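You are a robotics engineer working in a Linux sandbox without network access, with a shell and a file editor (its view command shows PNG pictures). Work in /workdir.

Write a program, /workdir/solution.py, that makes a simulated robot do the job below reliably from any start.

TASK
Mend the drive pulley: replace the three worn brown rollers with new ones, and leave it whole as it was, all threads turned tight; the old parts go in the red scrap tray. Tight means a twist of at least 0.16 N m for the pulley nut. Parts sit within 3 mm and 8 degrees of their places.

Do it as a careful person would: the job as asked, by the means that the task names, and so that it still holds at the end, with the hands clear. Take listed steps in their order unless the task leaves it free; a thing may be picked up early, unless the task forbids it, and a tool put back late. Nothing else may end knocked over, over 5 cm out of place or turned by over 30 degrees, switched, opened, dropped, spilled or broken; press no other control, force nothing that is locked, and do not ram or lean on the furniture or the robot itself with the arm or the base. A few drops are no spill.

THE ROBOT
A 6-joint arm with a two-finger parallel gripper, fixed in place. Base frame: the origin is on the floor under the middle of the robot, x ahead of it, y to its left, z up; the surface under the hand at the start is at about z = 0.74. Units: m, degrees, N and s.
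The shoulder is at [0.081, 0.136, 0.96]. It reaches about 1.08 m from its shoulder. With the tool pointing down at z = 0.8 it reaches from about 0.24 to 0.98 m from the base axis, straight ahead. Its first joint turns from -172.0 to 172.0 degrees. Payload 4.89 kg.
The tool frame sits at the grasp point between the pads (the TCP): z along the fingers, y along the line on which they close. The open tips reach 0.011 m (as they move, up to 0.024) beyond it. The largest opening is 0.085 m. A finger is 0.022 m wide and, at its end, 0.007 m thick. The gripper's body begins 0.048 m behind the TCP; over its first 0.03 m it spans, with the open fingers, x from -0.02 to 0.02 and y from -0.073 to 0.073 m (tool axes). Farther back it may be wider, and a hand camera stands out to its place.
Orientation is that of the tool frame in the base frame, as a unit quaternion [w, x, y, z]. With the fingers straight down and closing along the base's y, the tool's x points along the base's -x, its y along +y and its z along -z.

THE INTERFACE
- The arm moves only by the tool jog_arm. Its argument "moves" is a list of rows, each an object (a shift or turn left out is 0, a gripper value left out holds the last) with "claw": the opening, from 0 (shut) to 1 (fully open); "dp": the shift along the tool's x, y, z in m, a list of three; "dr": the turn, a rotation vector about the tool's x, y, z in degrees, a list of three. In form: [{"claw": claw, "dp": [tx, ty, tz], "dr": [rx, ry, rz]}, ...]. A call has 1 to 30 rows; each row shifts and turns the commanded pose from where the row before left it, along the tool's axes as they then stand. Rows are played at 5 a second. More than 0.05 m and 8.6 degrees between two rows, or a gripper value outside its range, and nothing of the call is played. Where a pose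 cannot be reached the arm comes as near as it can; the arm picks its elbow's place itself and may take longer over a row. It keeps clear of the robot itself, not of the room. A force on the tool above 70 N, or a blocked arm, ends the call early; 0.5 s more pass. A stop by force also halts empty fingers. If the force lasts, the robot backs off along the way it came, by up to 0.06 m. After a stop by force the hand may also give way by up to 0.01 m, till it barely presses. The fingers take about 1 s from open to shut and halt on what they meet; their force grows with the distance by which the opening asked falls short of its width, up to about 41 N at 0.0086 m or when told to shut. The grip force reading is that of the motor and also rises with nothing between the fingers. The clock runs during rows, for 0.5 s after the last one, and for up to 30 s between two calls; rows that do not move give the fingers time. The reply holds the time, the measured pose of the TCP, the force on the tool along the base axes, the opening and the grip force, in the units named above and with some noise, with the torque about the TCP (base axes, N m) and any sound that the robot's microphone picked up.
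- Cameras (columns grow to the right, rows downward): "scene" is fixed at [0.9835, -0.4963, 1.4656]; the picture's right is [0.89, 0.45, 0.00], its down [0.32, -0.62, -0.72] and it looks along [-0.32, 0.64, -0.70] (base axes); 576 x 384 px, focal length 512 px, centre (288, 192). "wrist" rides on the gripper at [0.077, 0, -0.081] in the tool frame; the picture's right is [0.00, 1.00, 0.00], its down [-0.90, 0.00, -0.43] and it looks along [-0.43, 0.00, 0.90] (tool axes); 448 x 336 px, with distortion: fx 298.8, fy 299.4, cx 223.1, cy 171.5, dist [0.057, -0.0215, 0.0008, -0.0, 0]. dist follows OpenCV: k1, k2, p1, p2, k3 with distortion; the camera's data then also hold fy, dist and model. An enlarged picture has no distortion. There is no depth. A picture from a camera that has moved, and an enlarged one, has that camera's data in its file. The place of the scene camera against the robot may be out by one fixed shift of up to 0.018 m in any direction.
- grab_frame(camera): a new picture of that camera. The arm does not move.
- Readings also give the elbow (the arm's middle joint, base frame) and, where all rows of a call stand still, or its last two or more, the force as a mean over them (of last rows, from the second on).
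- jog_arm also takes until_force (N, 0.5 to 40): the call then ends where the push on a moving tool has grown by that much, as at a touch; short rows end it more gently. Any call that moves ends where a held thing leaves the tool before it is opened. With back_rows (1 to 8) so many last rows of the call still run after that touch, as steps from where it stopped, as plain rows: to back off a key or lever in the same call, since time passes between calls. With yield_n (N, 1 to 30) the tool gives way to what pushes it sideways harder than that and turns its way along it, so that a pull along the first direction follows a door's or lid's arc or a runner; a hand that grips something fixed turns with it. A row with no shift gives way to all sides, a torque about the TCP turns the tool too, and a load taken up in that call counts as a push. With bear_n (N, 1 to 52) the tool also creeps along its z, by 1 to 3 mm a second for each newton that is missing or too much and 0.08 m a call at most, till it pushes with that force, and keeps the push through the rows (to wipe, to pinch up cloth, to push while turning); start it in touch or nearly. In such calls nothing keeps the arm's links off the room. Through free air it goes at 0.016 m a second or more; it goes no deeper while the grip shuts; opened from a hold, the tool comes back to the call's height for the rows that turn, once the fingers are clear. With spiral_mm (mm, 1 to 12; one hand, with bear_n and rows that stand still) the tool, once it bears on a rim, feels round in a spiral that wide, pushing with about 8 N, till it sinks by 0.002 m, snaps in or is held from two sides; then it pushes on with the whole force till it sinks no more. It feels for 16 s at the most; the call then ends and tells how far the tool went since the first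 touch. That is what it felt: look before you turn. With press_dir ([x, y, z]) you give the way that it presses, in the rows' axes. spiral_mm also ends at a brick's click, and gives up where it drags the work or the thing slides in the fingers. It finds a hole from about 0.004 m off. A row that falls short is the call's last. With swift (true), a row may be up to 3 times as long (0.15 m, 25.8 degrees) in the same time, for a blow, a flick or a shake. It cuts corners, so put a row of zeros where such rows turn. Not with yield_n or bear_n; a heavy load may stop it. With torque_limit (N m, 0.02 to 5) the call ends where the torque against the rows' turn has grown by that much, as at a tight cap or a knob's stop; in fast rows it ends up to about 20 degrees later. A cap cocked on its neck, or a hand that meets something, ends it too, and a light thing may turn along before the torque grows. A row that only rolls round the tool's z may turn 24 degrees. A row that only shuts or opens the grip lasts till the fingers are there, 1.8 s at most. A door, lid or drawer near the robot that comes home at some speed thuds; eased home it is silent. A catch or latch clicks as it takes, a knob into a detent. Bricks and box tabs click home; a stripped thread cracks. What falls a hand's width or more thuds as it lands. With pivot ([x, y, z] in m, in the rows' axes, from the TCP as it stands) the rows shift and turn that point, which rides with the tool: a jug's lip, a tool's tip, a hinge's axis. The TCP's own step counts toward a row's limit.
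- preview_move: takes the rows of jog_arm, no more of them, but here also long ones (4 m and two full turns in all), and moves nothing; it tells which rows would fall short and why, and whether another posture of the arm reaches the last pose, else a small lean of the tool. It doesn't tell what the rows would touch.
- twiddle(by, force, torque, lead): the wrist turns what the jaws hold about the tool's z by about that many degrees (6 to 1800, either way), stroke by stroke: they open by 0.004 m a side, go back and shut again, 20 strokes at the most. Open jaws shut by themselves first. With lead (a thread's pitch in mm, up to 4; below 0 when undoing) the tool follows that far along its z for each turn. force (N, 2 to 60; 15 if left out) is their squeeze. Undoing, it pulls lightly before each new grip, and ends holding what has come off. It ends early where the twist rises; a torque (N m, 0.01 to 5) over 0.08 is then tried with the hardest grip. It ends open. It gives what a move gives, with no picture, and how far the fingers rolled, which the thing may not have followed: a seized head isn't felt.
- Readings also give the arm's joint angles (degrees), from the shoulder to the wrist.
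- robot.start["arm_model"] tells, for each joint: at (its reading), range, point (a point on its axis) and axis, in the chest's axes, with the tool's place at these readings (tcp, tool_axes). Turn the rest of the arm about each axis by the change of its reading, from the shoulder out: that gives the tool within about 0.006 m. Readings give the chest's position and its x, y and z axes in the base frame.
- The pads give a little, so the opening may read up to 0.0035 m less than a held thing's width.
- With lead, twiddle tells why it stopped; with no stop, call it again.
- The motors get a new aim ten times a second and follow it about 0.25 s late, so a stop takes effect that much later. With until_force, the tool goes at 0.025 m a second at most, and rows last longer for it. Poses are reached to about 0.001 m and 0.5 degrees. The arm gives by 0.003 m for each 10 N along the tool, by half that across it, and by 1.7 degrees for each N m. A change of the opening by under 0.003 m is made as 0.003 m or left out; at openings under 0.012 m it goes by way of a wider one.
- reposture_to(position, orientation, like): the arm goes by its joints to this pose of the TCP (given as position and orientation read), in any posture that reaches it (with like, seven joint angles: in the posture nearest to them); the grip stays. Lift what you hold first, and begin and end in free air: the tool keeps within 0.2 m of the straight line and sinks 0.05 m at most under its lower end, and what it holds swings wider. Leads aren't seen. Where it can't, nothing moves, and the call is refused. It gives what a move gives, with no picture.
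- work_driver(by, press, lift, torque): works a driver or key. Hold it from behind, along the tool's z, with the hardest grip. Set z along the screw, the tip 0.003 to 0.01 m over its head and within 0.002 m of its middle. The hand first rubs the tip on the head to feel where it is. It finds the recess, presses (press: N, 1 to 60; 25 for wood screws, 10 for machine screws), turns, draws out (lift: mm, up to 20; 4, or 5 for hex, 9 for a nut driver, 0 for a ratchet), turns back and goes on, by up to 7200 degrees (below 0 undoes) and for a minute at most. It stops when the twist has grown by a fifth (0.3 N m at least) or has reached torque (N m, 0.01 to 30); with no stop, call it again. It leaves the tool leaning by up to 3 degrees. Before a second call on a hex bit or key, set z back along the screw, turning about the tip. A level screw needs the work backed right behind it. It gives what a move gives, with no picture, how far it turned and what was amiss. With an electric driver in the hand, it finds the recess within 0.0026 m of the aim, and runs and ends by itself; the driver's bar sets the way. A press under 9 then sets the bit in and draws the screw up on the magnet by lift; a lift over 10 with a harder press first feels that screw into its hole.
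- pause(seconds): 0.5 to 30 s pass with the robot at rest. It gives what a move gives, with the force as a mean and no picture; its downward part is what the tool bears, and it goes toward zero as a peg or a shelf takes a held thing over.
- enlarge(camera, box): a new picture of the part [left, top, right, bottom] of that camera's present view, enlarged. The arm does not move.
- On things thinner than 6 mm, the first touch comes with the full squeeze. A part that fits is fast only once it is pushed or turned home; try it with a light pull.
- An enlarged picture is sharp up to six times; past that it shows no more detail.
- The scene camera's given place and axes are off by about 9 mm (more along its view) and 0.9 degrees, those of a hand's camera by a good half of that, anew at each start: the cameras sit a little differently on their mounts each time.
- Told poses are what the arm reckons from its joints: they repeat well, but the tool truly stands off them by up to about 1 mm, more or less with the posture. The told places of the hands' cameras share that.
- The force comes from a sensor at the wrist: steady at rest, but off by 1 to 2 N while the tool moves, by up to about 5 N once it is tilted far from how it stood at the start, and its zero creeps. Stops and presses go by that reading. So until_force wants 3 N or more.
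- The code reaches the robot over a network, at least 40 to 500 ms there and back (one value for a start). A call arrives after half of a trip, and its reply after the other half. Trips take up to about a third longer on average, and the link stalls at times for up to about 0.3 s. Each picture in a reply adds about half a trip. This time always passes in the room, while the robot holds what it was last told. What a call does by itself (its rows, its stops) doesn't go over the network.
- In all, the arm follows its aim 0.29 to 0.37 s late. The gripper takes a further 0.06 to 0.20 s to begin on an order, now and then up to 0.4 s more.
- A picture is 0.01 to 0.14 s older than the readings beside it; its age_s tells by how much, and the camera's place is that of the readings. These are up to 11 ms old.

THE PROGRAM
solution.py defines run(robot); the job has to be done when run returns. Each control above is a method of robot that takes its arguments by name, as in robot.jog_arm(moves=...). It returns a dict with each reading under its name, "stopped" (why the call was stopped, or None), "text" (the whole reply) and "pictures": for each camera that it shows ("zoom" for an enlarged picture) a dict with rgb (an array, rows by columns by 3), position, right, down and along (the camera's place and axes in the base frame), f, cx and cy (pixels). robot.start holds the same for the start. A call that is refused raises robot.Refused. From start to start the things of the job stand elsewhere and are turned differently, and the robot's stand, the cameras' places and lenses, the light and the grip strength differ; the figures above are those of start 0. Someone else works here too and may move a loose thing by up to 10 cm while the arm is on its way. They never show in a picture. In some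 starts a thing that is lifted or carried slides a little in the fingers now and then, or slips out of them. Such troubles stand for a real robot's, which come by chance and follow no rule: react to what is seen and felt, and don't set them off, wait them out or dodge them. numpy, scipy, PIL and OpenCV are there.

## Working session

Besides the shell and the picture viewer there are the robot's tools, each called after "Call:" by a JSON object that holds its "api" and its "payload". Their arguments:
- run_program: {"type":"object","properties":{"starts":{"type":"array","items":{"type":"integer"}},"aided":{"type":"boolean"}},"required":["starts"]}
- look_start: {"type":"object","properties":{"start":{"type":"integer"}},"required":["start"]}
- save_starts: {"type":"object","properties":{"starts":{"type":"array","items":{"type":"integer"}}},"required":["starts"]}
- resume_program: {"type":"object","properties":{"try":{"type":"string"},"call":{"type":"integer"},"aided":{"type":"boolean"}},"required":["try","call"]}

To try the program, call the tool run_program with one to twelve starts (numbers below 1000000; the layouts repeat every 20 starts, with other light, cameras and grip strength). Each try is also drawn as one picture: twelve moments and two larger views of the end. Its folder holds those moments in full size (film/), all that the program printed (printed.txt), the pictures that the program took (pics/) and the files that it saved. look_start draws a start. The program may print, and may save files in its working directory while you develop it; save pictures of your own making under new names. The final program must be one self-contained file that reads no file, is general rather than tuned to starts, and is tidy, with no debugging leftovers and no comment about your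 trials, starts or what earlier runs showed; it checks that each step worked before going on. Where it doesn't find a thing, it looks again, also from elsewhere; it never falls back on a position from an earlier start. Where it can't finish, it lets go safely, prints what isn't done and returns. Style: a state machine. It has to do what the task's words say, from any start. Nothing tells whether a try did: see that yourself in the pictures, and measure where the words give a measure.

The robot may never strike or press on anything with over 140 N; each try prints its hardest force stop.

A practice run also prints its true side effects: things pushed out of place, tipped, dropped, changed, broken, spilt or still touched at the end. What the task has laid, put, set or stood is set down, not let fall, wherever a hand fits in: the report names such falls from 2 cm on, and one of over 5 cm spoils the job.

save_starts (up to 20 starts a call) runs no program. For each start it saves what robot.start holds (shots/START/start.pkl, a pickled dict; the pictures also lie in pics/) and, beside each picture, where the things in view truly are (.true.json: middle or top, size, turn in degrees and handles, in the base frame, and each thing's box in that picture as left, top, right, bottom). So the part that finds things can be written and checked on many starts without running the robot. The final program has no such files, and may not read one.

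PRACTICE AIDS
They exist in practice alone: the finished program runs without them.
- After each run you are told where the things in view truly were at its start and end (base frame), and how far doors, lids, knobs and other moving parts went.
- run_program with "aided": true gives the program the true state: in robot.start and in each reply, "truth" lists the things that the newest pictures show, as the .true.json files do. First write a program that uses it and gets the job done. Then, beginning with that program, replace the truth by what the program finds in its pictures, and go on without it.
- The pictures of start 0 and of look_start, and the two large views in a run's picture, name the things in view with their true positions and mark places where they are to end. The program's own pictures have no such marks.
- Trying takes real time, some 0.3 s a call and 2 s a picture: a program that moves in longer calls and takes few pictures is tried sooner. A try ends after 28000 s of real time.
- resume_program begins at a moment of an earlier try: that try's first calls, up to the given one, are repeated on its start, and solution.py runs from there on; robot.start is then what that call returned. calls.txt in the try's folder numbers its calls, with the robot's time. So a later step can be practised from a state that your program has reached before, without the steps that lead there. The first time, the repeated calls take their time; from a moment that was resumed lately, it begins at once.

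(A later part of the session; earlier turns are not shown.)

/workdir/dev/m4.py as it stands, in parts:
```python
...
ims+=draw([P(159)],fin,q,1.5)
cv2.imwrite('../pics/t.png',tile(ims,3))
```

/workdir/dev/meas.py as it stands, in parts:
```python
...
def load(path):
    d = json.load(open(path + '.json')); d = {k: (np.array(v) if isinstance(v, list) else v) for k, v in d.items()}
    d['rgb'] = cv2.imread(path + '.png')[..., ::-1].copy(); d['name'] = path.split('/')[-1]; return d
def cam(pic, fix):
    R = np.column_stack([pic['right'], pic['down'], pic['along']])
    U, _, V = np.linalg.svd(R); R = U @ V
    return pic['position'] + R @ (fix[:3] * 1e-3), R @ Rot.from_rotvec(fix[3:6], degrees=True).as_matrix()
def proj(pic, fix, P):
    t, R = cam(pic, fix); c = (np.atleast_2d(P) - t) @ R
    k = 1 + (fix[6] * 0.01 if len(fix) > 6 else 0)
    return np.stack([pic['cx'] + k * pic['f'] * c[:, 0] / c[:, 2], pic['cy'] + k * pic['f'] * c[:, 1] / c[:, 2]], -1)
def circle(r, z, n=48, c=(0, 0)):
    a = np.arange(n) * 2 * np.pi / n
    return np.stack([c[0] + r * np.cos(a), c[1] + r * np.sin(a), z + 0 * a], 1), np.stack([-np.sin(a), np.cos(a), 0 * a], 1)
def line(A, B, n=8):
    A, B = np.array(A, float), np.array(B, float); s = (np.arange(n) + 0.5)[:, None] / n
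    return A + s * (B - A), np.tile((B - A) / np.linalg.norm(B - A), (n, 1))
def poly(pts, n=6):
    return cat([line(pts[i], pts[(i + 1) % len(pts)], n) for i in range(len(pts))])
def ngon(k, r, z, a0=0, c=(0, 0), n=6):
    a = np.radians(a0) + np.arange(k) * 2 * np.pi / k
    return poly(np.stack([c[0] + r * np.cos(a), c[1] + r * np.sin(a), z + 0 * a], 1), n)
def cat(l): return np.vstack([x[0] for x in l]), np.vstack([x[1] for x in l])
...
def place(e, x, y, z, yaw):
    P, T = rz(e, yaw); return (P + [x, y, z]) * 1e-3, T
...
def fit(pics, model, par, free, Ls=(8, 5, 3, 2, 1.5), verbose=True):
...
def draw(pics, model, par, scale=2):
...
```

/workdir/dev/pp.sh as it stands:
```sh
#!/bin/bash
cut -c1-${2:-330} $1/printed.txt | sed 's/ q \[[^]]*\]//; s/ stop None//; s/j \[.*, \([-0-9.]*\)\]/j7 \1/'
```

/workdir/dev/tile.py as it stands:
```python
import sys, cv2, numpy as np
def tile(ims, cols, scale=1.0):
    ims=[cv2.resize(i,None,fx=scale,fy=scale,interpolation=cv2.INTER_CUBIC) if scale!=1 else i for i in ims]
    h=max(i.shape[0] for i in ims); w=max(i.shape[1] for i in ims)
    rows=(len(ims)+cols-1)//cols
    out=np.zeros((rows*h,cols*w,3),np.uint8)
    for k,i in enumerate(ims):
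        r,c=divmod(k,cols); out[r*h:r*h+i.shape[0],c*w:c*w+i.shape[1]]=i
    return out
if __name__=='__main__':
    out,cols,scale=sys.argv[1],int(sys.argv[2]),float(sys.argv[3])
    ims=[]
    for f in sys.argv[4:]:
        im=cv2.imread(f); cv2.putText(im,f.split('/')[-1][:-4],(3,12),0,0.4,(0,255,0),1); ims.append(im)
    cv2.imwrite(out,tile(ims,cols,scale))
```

Call:
{"api": "resume_program", "payload": {"try": "008_start0", "call": 182, "aided": true}}

```text
start 0: the program ran to its end; ended at 394 s after 87 calls; force stops 0; side effects: none; picture: runs/009_start0/film.png
truly, at the start (base frame, m): new blue roller middle [0.526, 0.21, 0.756], turned -140.0 degrees; new blue roller middle [0.554, 0.176, 0.756], turned -140.0 degrees; new blue roller middle [0.582, 0.142, 0.756], turned -140.0 degrees; ramp plate middle [0.647, 0.053, 0.804], turned -45.0 degrees; spacer ring middle [0.647, 0.053, 0.817], turned -45.0 degrees; pulley nut middle [0.647, 0.053, 0.829], turned -45.0 degrees; red scrap tray top [0.77, -0.112, 0.744], turned -29.0 degrees; roller board middle [0.623, 0.233, 0.745], turned -50.0 degrees; brass thumb nut middle [0.477, 0.34, 0.764], turned -45.0 degrees; red scrap tray middle [0.77, -0.112, 0.754], turned -29.0 degrees; brass thumb nut middle [0.442, 0.375, 0.764], turned -45.0 degrees
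truly, at the end (base frame, m): new blue roller middle [0.526, 0.21, 0.756], turned -140.0 degrees; new blue roller middle [0.554, 0.176, 0.756], turned -140.0 degrees; ramp plate middle [0.647, 0.053, 0.804], turned -45.0 degrees; spacer ring middle [0.646, 0.053, 0.817], turned -46.0 degrees; pulley nut middle [0.647, 0.053, 0.829], turned -174.0 degrees; worn brown roller middle [0.77, -0.112, 0.754], turned -165.0 degrees; red scrap tray top [0.77, -0.112, 0.744], turned -29.0 degrees; roller board middle [0.623, 0.233, 0.745], turned -50.0 degrees; red scrap tray middle [0.77, -0.112, 0.754], turned -29.0 degrees; yellow air inlet middle [0.538, 0.411, 0.766], turned -45.0 degrees; nut board middle [0.473, 0.408, 0.748], turned -45.0 degrees; pressure gauge middle [0.496, 0.453, 0.77], turned -45.0 degrees
 0.8461] q [-0.001, -0.674, 0.739, 0.004] F [0.0, 0.4, 0.0] T [-0.07, 0.0, 0.08] w 0.0232 gf 41.4 j [-8.1, 25.0, 0.0, 105.9, 130.5, 89.8, -92.8] stop None
['force: [0.0, 0.4, 0.0]', 'mean force: [0.22, -0.09, -0.1]', 'torque: [-0.07, 0.0, 0.08]', 'gripper_width: 0.0232']
tight t 349.9 p [0.6477, 0.0529, 0.846] cmd [0.6477 0.0529 0.8461] q [-0.001, -0.655, 0.756, 0.004] F [0.4, 0.4, 0.2] T [-0.08, 0.03, 0.09] w 0.0232 gf 40.9 j [-8.1, 25.0, 0.0, 105.9, 130.5, 89.8, -89.9] stop None
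['force: [0.4, 0.4, 0.2]', 'mean force: [0.2, 0.13, 0.23]', 'torque: [-0.08, 0.03, 0.09]', 'gripper_width: 0.0232']
   truth [([0.647, 0.053, 0.829], -174.0, 0, [0.823, 0.836])]
[ 0.1 -0.1  0.3] [ 0.   0.1 -0.3] [0.01 0.16 0.  ]
[-0.1  0.1 -0.3] [0.1 0.  0. ] [0.01 0.16 0.  ]
[ 0.  -0.2  0.2] [ 0.1  0.2 -0.2] [0.01 0.16 0.  ]
[-0.   0.2 -0.2] [0.1 0.  0. ] [0.01 0.16 0.  ]
[ 0.2  0.2 -0.1] [-0.1 -0.2  0.1] [0.01 0.16 0.  ]
[-0.2 -0.2  0.1] [0.1 0.  0. ] [0.01 0.16 0.  ]
wait [0.1 0.  0. ] [0.01 0.16 0.  ]
[-0.9 -0.4  0. ] [ 0.3 -0.1 -0. ] [0. 0. 0.]
[ 0.9  0.4 -0. ] [ 0.1 -0.1 -0.2] [0.01 0.16 0.  ]
[-0.9 -0.1 -0.5] [ 0.4 -0.5 -0.5] [0. 0. 0.]
[0.9 0.1 0.5] [0.3 0.1 0.1] [0.01 0.16 0.  ]
[-0.8 -0.6 -0.3] [ 0.3  0.2 -0.9] [0.01 0.16 0.  ]
[0.8 0.6 0.3] [0.4 0.  0. ] [0.01 0.16 0.  ]
wait [0.4 0.  0.1] [0.01 0.16 0.  ]
[ 1.1  2.8 -0.3] [ 0.1  0.1 -0.6] [0.01 0.16 0.  ]
[-1.1 -2.8  0.3] [ 0.5  0.  -0.9] [0. 0. 0.]
[ 2.6 -1.3  0.7] [-0.3  0.2 -0.5] [0.01 0.16 0.  ]
[-2.6  1.3 -0.7] [ 0.8 -0.1 -0.8] [ 0.   -0.    0.09]
[ 2.3  0.2 -1.9] [ 0.4 -0.  -0.7] [0.01 0.16 0.  ]
[-2.3 -0.2  1.9] [ 0.5  0.1 -0.9] [0.01 0.16 0.  ]
wait [ 0.5  0.1 -0.8] [0.01 0.16 0.  ]
[-17.5  -8.7   4.2] [ 0.7  0.2 -0.1] [0.09 0.07 0.  ]
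[17.5  8.7 -4.2] [ 0.  -0.1 -0.7] [0.01 0.16 0.  ]
[-19.4  -4.   -3.1] [ 0.6  0.2 -0. ] [0.09 0.07 0.  ]
[19.4  4.   3.1] [ 0.6 -0.4 -0.8] [0.01 0.16 0.  ]
[15.9  6.3 10.4] [ 0.   0.3 -0.1] [0.01 0.16 0.  ]
[-15.9  -6.3 -10.4] [ 0.5 -0.4 -0.5] [0.09 0.07 0.  ]
wait [ 0.6 -0.3 -0.4] [0.01 0.16 0.  ]
far [-0.4  0.7 -1.2] [-0.06  0.25  0.  ]
 wait [-0.5  0.5 -0.9] [0. 0. 0.]
far back waited [ 0.3 -0.1 -0.4] [0. 0. 0.]
 wait [ 0.4 -0.1 -0.4] [0.01 0.16 0.  ]
far [-0.2  0.9 -1.1] [0.02 0.32 0.  ]
 wait [-0.3  0.7 -0.7] [0. 0. 0.]
far back waited [ 0.6  0.1 -1. ] [0. 0. 0.]
 wait [ 0.7  0.1 -1. ] [0.01 0.16 0.  ]
far [ 0.5  1.2 -0.6] [0.01 0.16 0.  ]
 wait [ 0.5  1.  -0.3] [ 0.   -0.    0.09]
far back waited [ 0.8  0.  -0.3] [ 0.   -0.    0.09]
 wait [ 0.8  0.1 -0.3] [0.01 0.16 0.  ]
```

```bash
cd /workdir; dev/pp.sh runs/009_start0 330
```

```text
dict_keys(['stopped', 'text', 'taken', 'truth', 'pictures'])
start t 258.1 p [0.6473, 0.0529, 0.8571] cmd [0.6473 0.0529 0.8571] F [0.3, 0.4, 0.4] T [-0.06, -0.03, 0.0] w 0.0188 gf 40.2 j7 -168.2
press t 259.7 p [0.6473, 0.0529, 0.8571] cmd [0.6473 0.0529 0.8561] F [0.0, 0.4, 2.6] T [-0.06, 0.03, 0.0] w 0.0188 gf 40.8 j7 -168.2
turn t 261.4 p [0.6476, 0.053, 0.8568] cmd [0.6473 0.0529 0.8559] F [-0.2, 0.5, 3.0] T [-0.03, -0.18, -0.01] w 0.0188 gf 41.0 j7 -107.8
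turn t 263.1 p [0.6478, 0.0529, 0.8566] cmd [0.6473 0.0529 0.8557] F [3.5, 1.2, 2.4] T [0.04, -0.16, 0.03] w 0.0188 gf 40.6 j7 -47.9
turn t 264.8 p [0.6479, 0.0528, 0.8565] cmd [0.6473 0.0529 0.8555] F [4.9, -1.1, 2.0] T [0.0, -0.05, 0.03] w 0.0188 gf 41.1 j7 12.2
turn t 266.5 p [0.6477, 0.0526, 0.8563] cmd [0.6473 0.0529 0.8553] F [1.9, -1.7, 2.6] T [-0.03, -0.1, 0.02] w 0.0188 gf 40.9 j7 72.4
turn t 268.2 p [0.6474, 0.0527, 0.8561] cmd [0.6473 0.0529 0.8551] F [2.1, -2.6, 3.0] T [0.01, 0.03, 0.03] w 0.0188 gf 41.1 j7 132.4
   truth [([0.647, 0.053, 0.836], -110.0, 0, [0.829, 0.842])]
pull t 269.6 p [0.6475, 0.0527, 0.8561] cmd [0.6473 0.0529 0.8571] F [0.9, -0.4, -2.3] T [0.01, 0.02, -0.02] w 0.0188 gf 40.6 j7 132.1
back t 270.9 p [0.6475, 0.0527, 0.8561] cmd [0.6473 0.0529 0.8559] F [0.5, 0.0, 0.1] T [0.01, 0.06, -0.02] w 0.0188 gf 40.8 j7 132.1
open back t 275.9 p [0.6469, 0.0531, 0.8552] cmd [0.6473 0.0529 0.8559] F [0.3, 0.2, 0.2] T [-0.03, 0.01, 0.0] w 0.0293 gf 0.0 j7 -167.7
turned t 280.9 p [0.647, 0.0527, 0.8545] cmd [0.6473 0.0529 0.8548] F [1.7, -2.1, 2.1] T [-0.09, 0.02, 0.02] w 0.0188 gf 40.9 j7 132.5
open back t 286.0 p [0.6467, 0.053, 0.8536] cmd [0.6473 0.0529 0.8548] F [0.1, 0.2, 0.2] T [-0.03, 0.0, -0.01] w 0.0293 gf 0.1 j7 -167.9
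turned t 292.0 p [0.647, 0.0525, 0.8537] cmd [0.6473 0.0529 0.8538] F [1.6, -2.3, 2.5] T [-0.01, 0.01, 0.03] w 0.0188 gf 40.4 j7 132.2
open back t 297.0 p [0.6468, 0.053, 0.8524] cmd [0.6473 0.0529 0.8538] F [0.4, 0.5, 0.5] T [-0.07, 0.03, 0.0] w 0.0293 gf 0.1 j7 -167.9
turned t 302.2 p [0.647, 0.0525, 0.8527] cmd [0.6473 0.0529 0.8527] F [0.1, -1.7, 5.1] T [0.0, 0.02, 0.02] w 0.0188 gf 40.8 j7 132.3
open back t 307.4 p [0.6465, 0.0531, 0.8506] cmd [0.6473 0.0529 0.8527] F [-0.1, 0.2, -0.1] T [-0.02, -0.02, 0.0] w 0.0293 gf 0.1 j7 -167.8
turned t 313.1 p [0.6471, 0.0523, 0.8513] cmd [0.6473 0.0529 0.8517] F [-0.8, -2.2, 4.4] T [0.06, 0.08, 0.02] w 0.0188 gf 40.9 j7 131.9
open back t 318.3 p [0.6472, 0.0528, 0.8492] cmd [0.6473 0.0529 0.8517] F [0.0, 0.2, -0.2] T [-0.02, 0.01, 0.01] w 0.0293 gf 0.1 j7 -168.0
turned t 323.9 p [0.647, 0.0526, 0.8503] cmd [0.6473 0.0529 0.8507] F [-0.1, -1.8, 3.3] T [-0.01, 0.11, 0.02] w 0.0188 gf 40.9 j7 132.0
open back t 329.2 p [0.6469, 0.0531, 0.8479] cmd [0.6473 0.0529 0.8507] F [0.0, 0.0, -0.2] T [-0.01, -0.01, -0.01] w 0.0293 gf 0.1 j7 -168.0
turned t 334.6 p [0.6473, 0.0527, 0.8494] cmd [0.6473 0.0529 0.8496] F [-0.7, -1.9, 6.2] T [-0.03, 0.07, 0.03] w 0.0188 gf 40.4 j7 131.9
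open back t 339.9 p [0.6472, 0.053, 0.8461] cmd [0.6473 0.0529 0.8496] F [0.0, 0.4, 0.2] T [-0.07, -0.01, 0.0] w 0.0293 gf 0.1 j7 -167.9
turned t 342.9 p [0.6477, 0.0529, 0.8461] cmd [0.6477 0.0529 0.8461] F [0.7, 0.0, 0.8] T [-0.12, 0.04, -0.04] w 0.0232 gf 40.4 j7 -100.0 stop stopped in row 6: the torque grew by the amount asked; the commanded pose is now the measured one
   truth [([0.647, 0.053, 0.829], -163.0, 0, [0.823, 0.836])]
tight t 344.8 p [0.6477, 0.0529, 0.846] cmd [0.6477 0.0529 0.8461] F [0.0, 0.1, 0.1] T [-0.03, -0.02, 0.04] w 0.0232 gf 40.9 j7 -98.8
['force: [0.0, 0.1, 0.1]', 'mean force: [0.12, 0.1, 0.19]', 'torque: [-0.03, -0.02, 0.04]', 'gripper_width: 0.0232']
tight t 346.5 p [0.6477, 0.0529, 0.846] cmd [0.6477 0.0529 0.8461] F [0.1, 0.5, -0.2] T [-0.08, -0.01, 0.07] w 0.0232 gf 41.1 j7 -95.8
['force: [0.1, 0.5, -0.2]', 'mean force: [-0.04, 0.34, -0.15]', 'torque: [-0.08, -0.01, 0.07]', 'gripper_width: 0.0232']
tight t 348.2 p [0.6477, 0.0529, 0.846] cmd [0.6477 0.0529 0.8461] F [0.0, 0.4, 0.0] T [-0.07, 0.0, 0.08] w 0.0232 gf 41.4 j7 -92.8
['force: [0.0, 0.4, 0.0]', 'mean force: [0.22, -0.09, -0.1]', 'torque: [-0.07, 0.0, 0.08]', 'gripper_width: 0.0232']
tight t 349.9 p [0.6477, 0.0529, 0.846] cmd [0.6477 0.0529 0.8461] F [0.4, 0.4, 0.2] T [-0.08, 0.03, 0.09] w 0.0232 gf 40.9 j7 -89.9
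['force: [0.4, 0.4, 0.2]', 'mean force: [0.2, 0.13, 0.23]', 'torque: [-0.08, 0.03, 0.09]', 'gripper_width: 0.0232']
   truth [([0.647, 0.053, 0.829], -174.0, 0, [0.823, 0.836])]
[ 0.1 -0.1  0.3] [ 0.   0.1 -0.3] [0.01 0.16 0.  ]
[-0.1  0.1 -0.3] [0.1 0.  0. ] [0.01 0.16 0.  ]
[ 0.  -0.2  0.2] [ 0.1  0.2 -0.2] [0.01 0.16 0.  ]
[-0.   0.2 -0.2] [0.1 0.  0. ] [0.01 0.16 0.  ]
[ 0.2  0.2 -0.1] [-0.1 -0.2  0.1] [0.01 0.16 0.  ]
[-0.2 -0.2  0.1] [0.1 0.  0. ] [0.01 0.16 0.  ]
wait [0.1 0.  0. ] [0.01 0.16 0.  ]
[-0.9 -0.4  0. ] [ 0.3 -0.1 -0. ] [0. 0. 0.]
[ 0.9  0.4 -0. ] [ 0.1 -0.1 -0.2] [0.01 0.16 0.  ]
[-0.9 -0.1 -0.5] [ 0.4 -0.5 -0.5] [0. 0. 0.]
[0.9 0.1 0.5] [0.3 0.1 0.1] [0.01 0.16 0.  ]
[-0.8 -0.6 -0.3] [ 0.3  0.2 -0.9] [0.01 0.16 0.  ]
[0.8 0.6 0.3] [0.4 0.  0. ] [0.01 0.16 0.  ]
wait [0.4 0.  0.1] [0.01 0.16 0.  ]
[ 1.1  2.8 -0.3] [ 0.1  0.1 -0.6] [0.01 0.16 0.  ]
[-1.1 -2.8  0.3] [ 0.5  0.  -0.9] [0. 0. 0.]
[ 2.6 -1.3  0.7] [-0.3  0.2 -0.5] [0.01 0.16 0.  ]
[-2.6  1.3 -0.7] [ 0.8 -0.1 -0.8] [ 0.   -0.    0.09]
[ 2.3  0.2 -1.9] [ 0.4 -0.  -0.7] [0.01 0.16 0.  ]
[-2.3 -0.2  1.9] [ 0.5  0.1 -0.9] [0.01 0.16 0.  ]
wait [ 0.5  0.1 -0.8] [0.01 0.16 0.  ]
[-17.5  -8.7   4.2] [ 0.7  0.2 -0.1] [0.09 0.07 0.  ]
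[17.5  8.7 -4.2] [ 0.  -0.1 -0.7] [0.01 0.16 0.  ]
[-19.4  -4.   -3.1] [ 0.6  0.2 -0. ] [0.09 0.07 0.  ]
[19.4  4.   3.1] [ 0.6 -0.4 -0.8] [0.01 0.16 0.  ]
[15.9  6.3 10.4] [ 0.   0.3 -0.1] [0.01 0.16 0.  ]
[-15.9  -6.3 -10.4] [ 0.5 -0.4 -0.5] [0.09 0.07 0.  ]
wait [ 0.6 -0.3 -0.4] [0.01 0.16 0.  ]
far [-0.4  0.7 -1.2] [-0.06  0.25  0.  ]
 wait [-0.5  0.5 -0.9] [0. 0. 0.]
far back waited [ 0.3 -0.1 -0.4] [0. 0. 0.]
 wait [ 0.4 -0.1 -0.4] [0.01 0.16 0.  ]
far [-0.2  0.9 -1.1] [0.02 0.32 0.  ]
 wait [-0.3  0.7 -0.7] [0. 0. 0.]
far back waited [ 0.6  0.1 -1. ] [0. 0. 0.]
 wait [ 0.7  0.1 -1. ] [0.01 0.16 0.  ]
far [ 0.5  1.2 -0.6] [0.01 0.16 0.  ]
 wait [ 0.5  1.  -0.3] [ 0.   -0.    0.09]
far back waited [ 0.8  0.  -0.3] [ 0.   -0.    0.09]
 wait [ 0.8  0.1 -0.3] [0.01 0.16 0.  ]
```

```bash
cd /workdir/dev; python3 - <<'EOF'
import pickle,json,cv2,numpy as np
from meas import *
from tile import tile
ims=[]
for i in range(20):
    s=pickle.load(open(f'../shots/{i}/start.pkl','rb'))
    th=json.load(open(f'../shots/{i}/pics/000_scene.true.json'))['things']
    p=s['pictures']['scene']; im=cv2.GaussianBlur(p['rgb'],(0,0),0.8)
    pl=[t for t in th if t['name']=='ramp plate'][0]
    def col(t,f=0.25):
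        l,tp,r,b=t['box']; w,h=r-l,b-tp
        px=im[int(tp+f*h):int(b-f*h)+1,int(l+f*w):int(r-f*w)+1].reshape(-1,3); m=np.median(px,0)
        return f"{m.astype(int)} {np.log(m[0]/m[1]):.2f} {np.log(m[1]/m[2]):.2f}"
    bl=[t for t in th if t['name']=='new blue roller'][0]
    uv=proj(p,np.zeros(6),np.array(pl['centre']))[0]; l,tp,r,b=pl['box']
    hit=p['position']+p['along']*(0.76-p['position'][2])/p['along'][2]
    print(i,'plate',col(pl,0.2),'blue',col(bl,0.35),'err px',(uv-[(l+r)/2,(tp+b)/2]).round(0),'axis hit-pulley',(hit[:2]-pl['centre'][:2]).round(2))
    # ortho in pulley frame
    g=np.mgrid[-0.45:0.45:0.003,-0.2:0.5:0.003]; a=np.radians(pl['yaw'])
    X=pl['centre'][0]+g[0]*np.cos(a)-g[1]*np.sin(a); Y=pl['centre'][1]+g[0]*np.sin(a)+g[1]*np.cos(a)
    uv=proj(p,np.zeros(6),np.stack([X.ravel(),Y.ravel(),np.full(X.size,0.74)],1)).astype(np.float32).reshape(*X.shape,2)
    o=cv2.remap(p['rgb'],uv[...,0],uv[...,1],cv2.INTER_LINEAR).transpose(1,0,2)[::-1,:,::-1].copy()
    cv2.putText(o,str(i),(3,15),0,0.5,(0,255,0),1); cv2.circle(o,(150,o.shape[0]-67),3,(0,255,0),-1)
    rb=Rot.from_euler('z',-pl['yaw'],degrees=True).apply(np.array([0.06,0,0])-[*pl['centre'][:2],0])
    cv2.circle(o,(int(150+rb[0]/0.003),int(o.shape[0]-67-rb[1]/0.003)),int(0.92/0.003),(0,255,255),1)
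    ims.append(o)
cv2.imwrite('../pics/t.png',tile(ims,5))
EOF
```

```text
0 plate [149 132  82] 0.12 0.48 blue [66 66 91] 0.00 -0.32 err px [ 3. -7.] axis hit-pulley [0.01 0.1 ]
1 plate [111  95  54] 0.16 0.56 blue [ 53  67 105] -0.23 -0.45 err px [-9. -1.] axis hit-pulley [0.13 0.15]
2 plate [138 124  80] 0.11 0.44 blue [ 70  77 121] -0.10 -0.45 err px [-0.  7.] axis hit-pulley [0.07 0.11]
3 plate [121 106  64] 0.13 0.50 blue [88 66 51] 0.29 0.26 err px [ 4. -6.] axis hit-pulley [0.25 0.61]
4 plate [115  97  52] 0.17 0.62 blue [ 72 111 175] -0.44 -0.45 err px [-4.  2.] axis hit-pulley [ 0.17 -0.3 ]
5 plate [86 75 44] 0.14 0.53 blue [ 91 123 194] -0.31 -0.45 err px [-1. -9.] axis hit-pulley [ 0.04 -0.1 ]
6 plate [117  99  56] 0.17 0.57 blue [54 58 76] -0.06 -0.28 err px [-1.  6.] axis hit-pulley [0.1 0.2]
7 plate [101  88  46] 0.14 0.65 blue [63 67 95] -0.06 -0.34 err px [2. 2.] axis hit-pulley [0.07 0.1 ]
8 plate [159 131  69] 0.19 0.64 blue [76 79 96] -0.04 -0.19 err px [ 7. -1.] axis hit-pulley [0.11 0.13]
9 plate [177 152  89] 0.15 0.54 blue [65 71 97] -0.09 -0.31 err px [11.  7.] axis hit-pulley [0.06 0.11]
10 plate [146 124  72] 0.16 0.54 blue [ 71  72 102] -0.02 -0.35 err px [ 8. 11.] axis hit-pulley [0.05 0.12]
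11 plate [133 116  70] 0.14 0.51 blue [61 63 94] -0.03 -0.40 err px [4. 4.] axis hit-pulley [0.13 0.13]
12 plate [129 113  61] 0.13 0.62 blue [ 76 101 161] -0.28 -0.47 err px [7. 2.] axis hit-pulley [0.03 0.15]
13 plate [133 110  66] 0.19 0.51 blue [ 94 130 209] -0.33 -0.47 err px [3. 1.] axis hit-pulley [ 0.15 -0.09]
14 plate [115 100  59] 0.14 0.53 blue [ 82 119 184] -0.38 -0.43 err px [-0.  3.] axis hit-pulley [-0.01 -0.15]
15 plate [157 137  79] 0.14 0.55 blue [112 162 243] -0.37 -0.41 err px [-9.  1.] axis hit-pulley [0.11 0.01]
16 plate [96 85 49] 0.12 0.55 blue [44 50 65] -0.13 -0.26 err px [-2.  7.] axis hit-pulley [ 0.02 -1.05]
17 plate [109  96  62] 0.12 0.44 blue [53 52 63] 0.02 -0.19 err px [ 1. 16.] axis hit-pulley [0.01 0.51]
18 plate [114  96  50] 0.17 0.65 blue [ 68 110 172] -0.48 -0.45 err px [-6. -3.] axis hit-pulley [-0.01 -0.36]
19 plate [117 104  59] 0.12 0.57 blue [52 53 72] -0.03 -0.30 err px [8. 5.] axis hit-pulley [0.14 0.24]
```

View /workdir/pics/t.png

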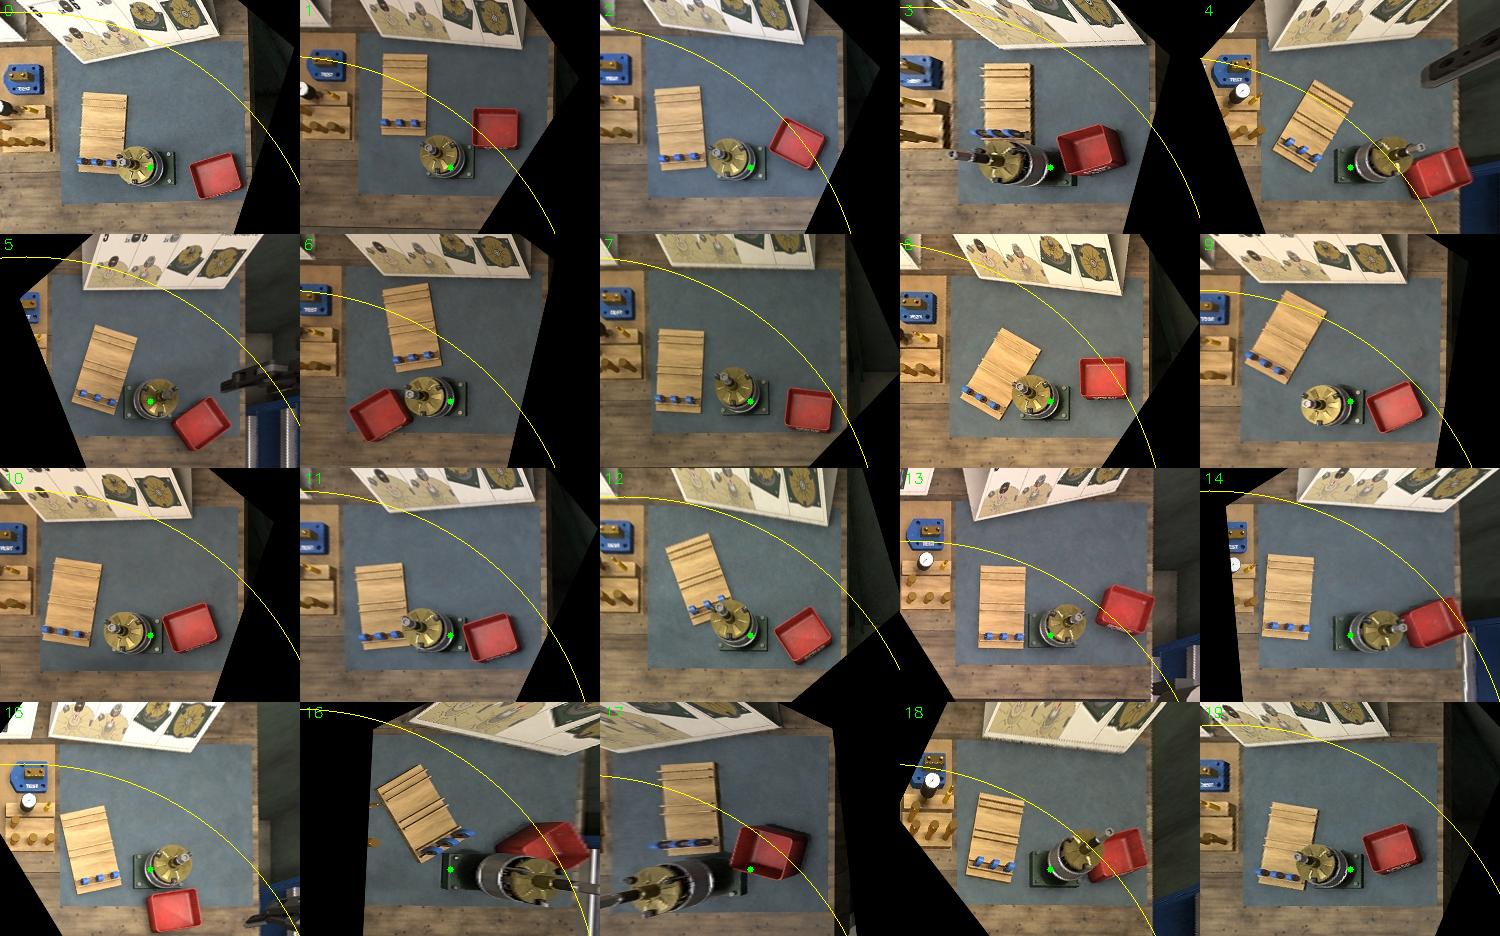

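```bash
cd /workdir/dev; cat > m5.py <<'EOF'
from meas import *; from tile import tile
import pickle
par=pickle.load(open('par2.pkl','rb'))
D='../runs/007_start0/pics/'
P=lambda n: load(D+f'{n}_zoom')
def rrect(a,b,r,z,n=10):
    e=[line((-a+r,-b,z),(a-r,-b,z),n),line((a,-b+r,z),(a,b-r,z),n),line((a-r,b,z),(-a+r,b,z),n),line((-a,b-r,z),(-a,-b+r,z),n)]
    c=circle(r,z,16); e.append((c[0]+np.sign(c[0]+1e-6)*[a-r,b-r,0],c[1]))
    return cat(e)
def tray(p): return place(cat([rrect(p['a'],p['b'],p['r'],p['z']),rrect(p['a']-p['t'],p['b']-p['t'],p['r']-p['t'],p['z'])]),p['x'],p['y'],0,p['yaw'])
q=dict(par,x=770,y=-111,yaw=-29,a=65,b=55,r=12,t=3,z=768)
L=[P(207),P(209),P(211)]
q=fit(L,tray,q,'x y yaw a b r t z'.split(),Ls=(4,3,2,1.5)); ims=draw(L[::2],tray,q,1.3)
def roller(p):
    e=cat([circle(p['r1'],7.5,32),circle(p['r2'],7.5,32),circle(p['r3'],7.5,20),circle(10,p['c'],32),circle(10,-p['c'],32)])
    R=Rot.from_euler('xz',[90,p['yaw']],degrees=True).as_matrix()
    return (e[0]@R.T+[p['x'],p['y'],p['z']])*1e-3,e[1]@R.T
q=dict(par,x=554,y=177,z=756,yaw=-140,r1=9.3,r2=6.8,r3=3.6,c=6.8)
L=[P(195),P(198),P(201)]
q=fit(L,roller,q,'x y z yaw'.split(),Ls=(8,5,3,2)); ims+=draw(L[:2],roller,q,1.3)
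def bolts(p):
    return place(cat([ngon(6,p['rb'],p['zb'],p['ab'],(sx*p['bx'],sy*p['by']),3) for sx in(-1,1) for sy in (-1,1)]+[poly([(p['A'],p['B'],p['Z']),(-p['A'],p['B'],p['Z']),(-p['A'],-p['B'],p['Z']),(p['A'],-p['B'],p['Z'])],14),circle(p['ro'],p['zr'],60)]),p['x'],p['y'],0,p['yaw'])
q=dict(par,rb=5.8,zb=754,ab=0,bx=61,by=40,A=71,B=50,Z=748,ro=56.8,zr=790.2)
L=[P(n) for n in (134,136,138,145,148,152,154,158)]
q=fit(L,bolts,q,'rb zb ab bx by A B Z ro'.split(),Ls=(3,2,1.5)); ims+=draw([P(152),P(158)],bolts,q,1.3)
cv2.imwrite('../pics/t.png',tile(ims,3))
EOF
python3 m5.py
```

```text
{'x': 769.97, 'y': -111.86, 'yaw': -29.42, 'a': 64.84, 'b': 54.98, 'r': 12.79, 't': 2.45, 'z': 767.64} median 0.24 319
{'x': 554.41, 'y': 177.12, 'z': 756.33, 'yaw': -140.32} median 0.68 304
{'rb': 5.83, 'zb': 754.73, 'ab': 4.44, 'bx': 60.16, 'by': 40.04, 'A': 69.44, 'B': 49.32, 'Z': 747.97, 'ro': 55.06} median 0.39 1087
```

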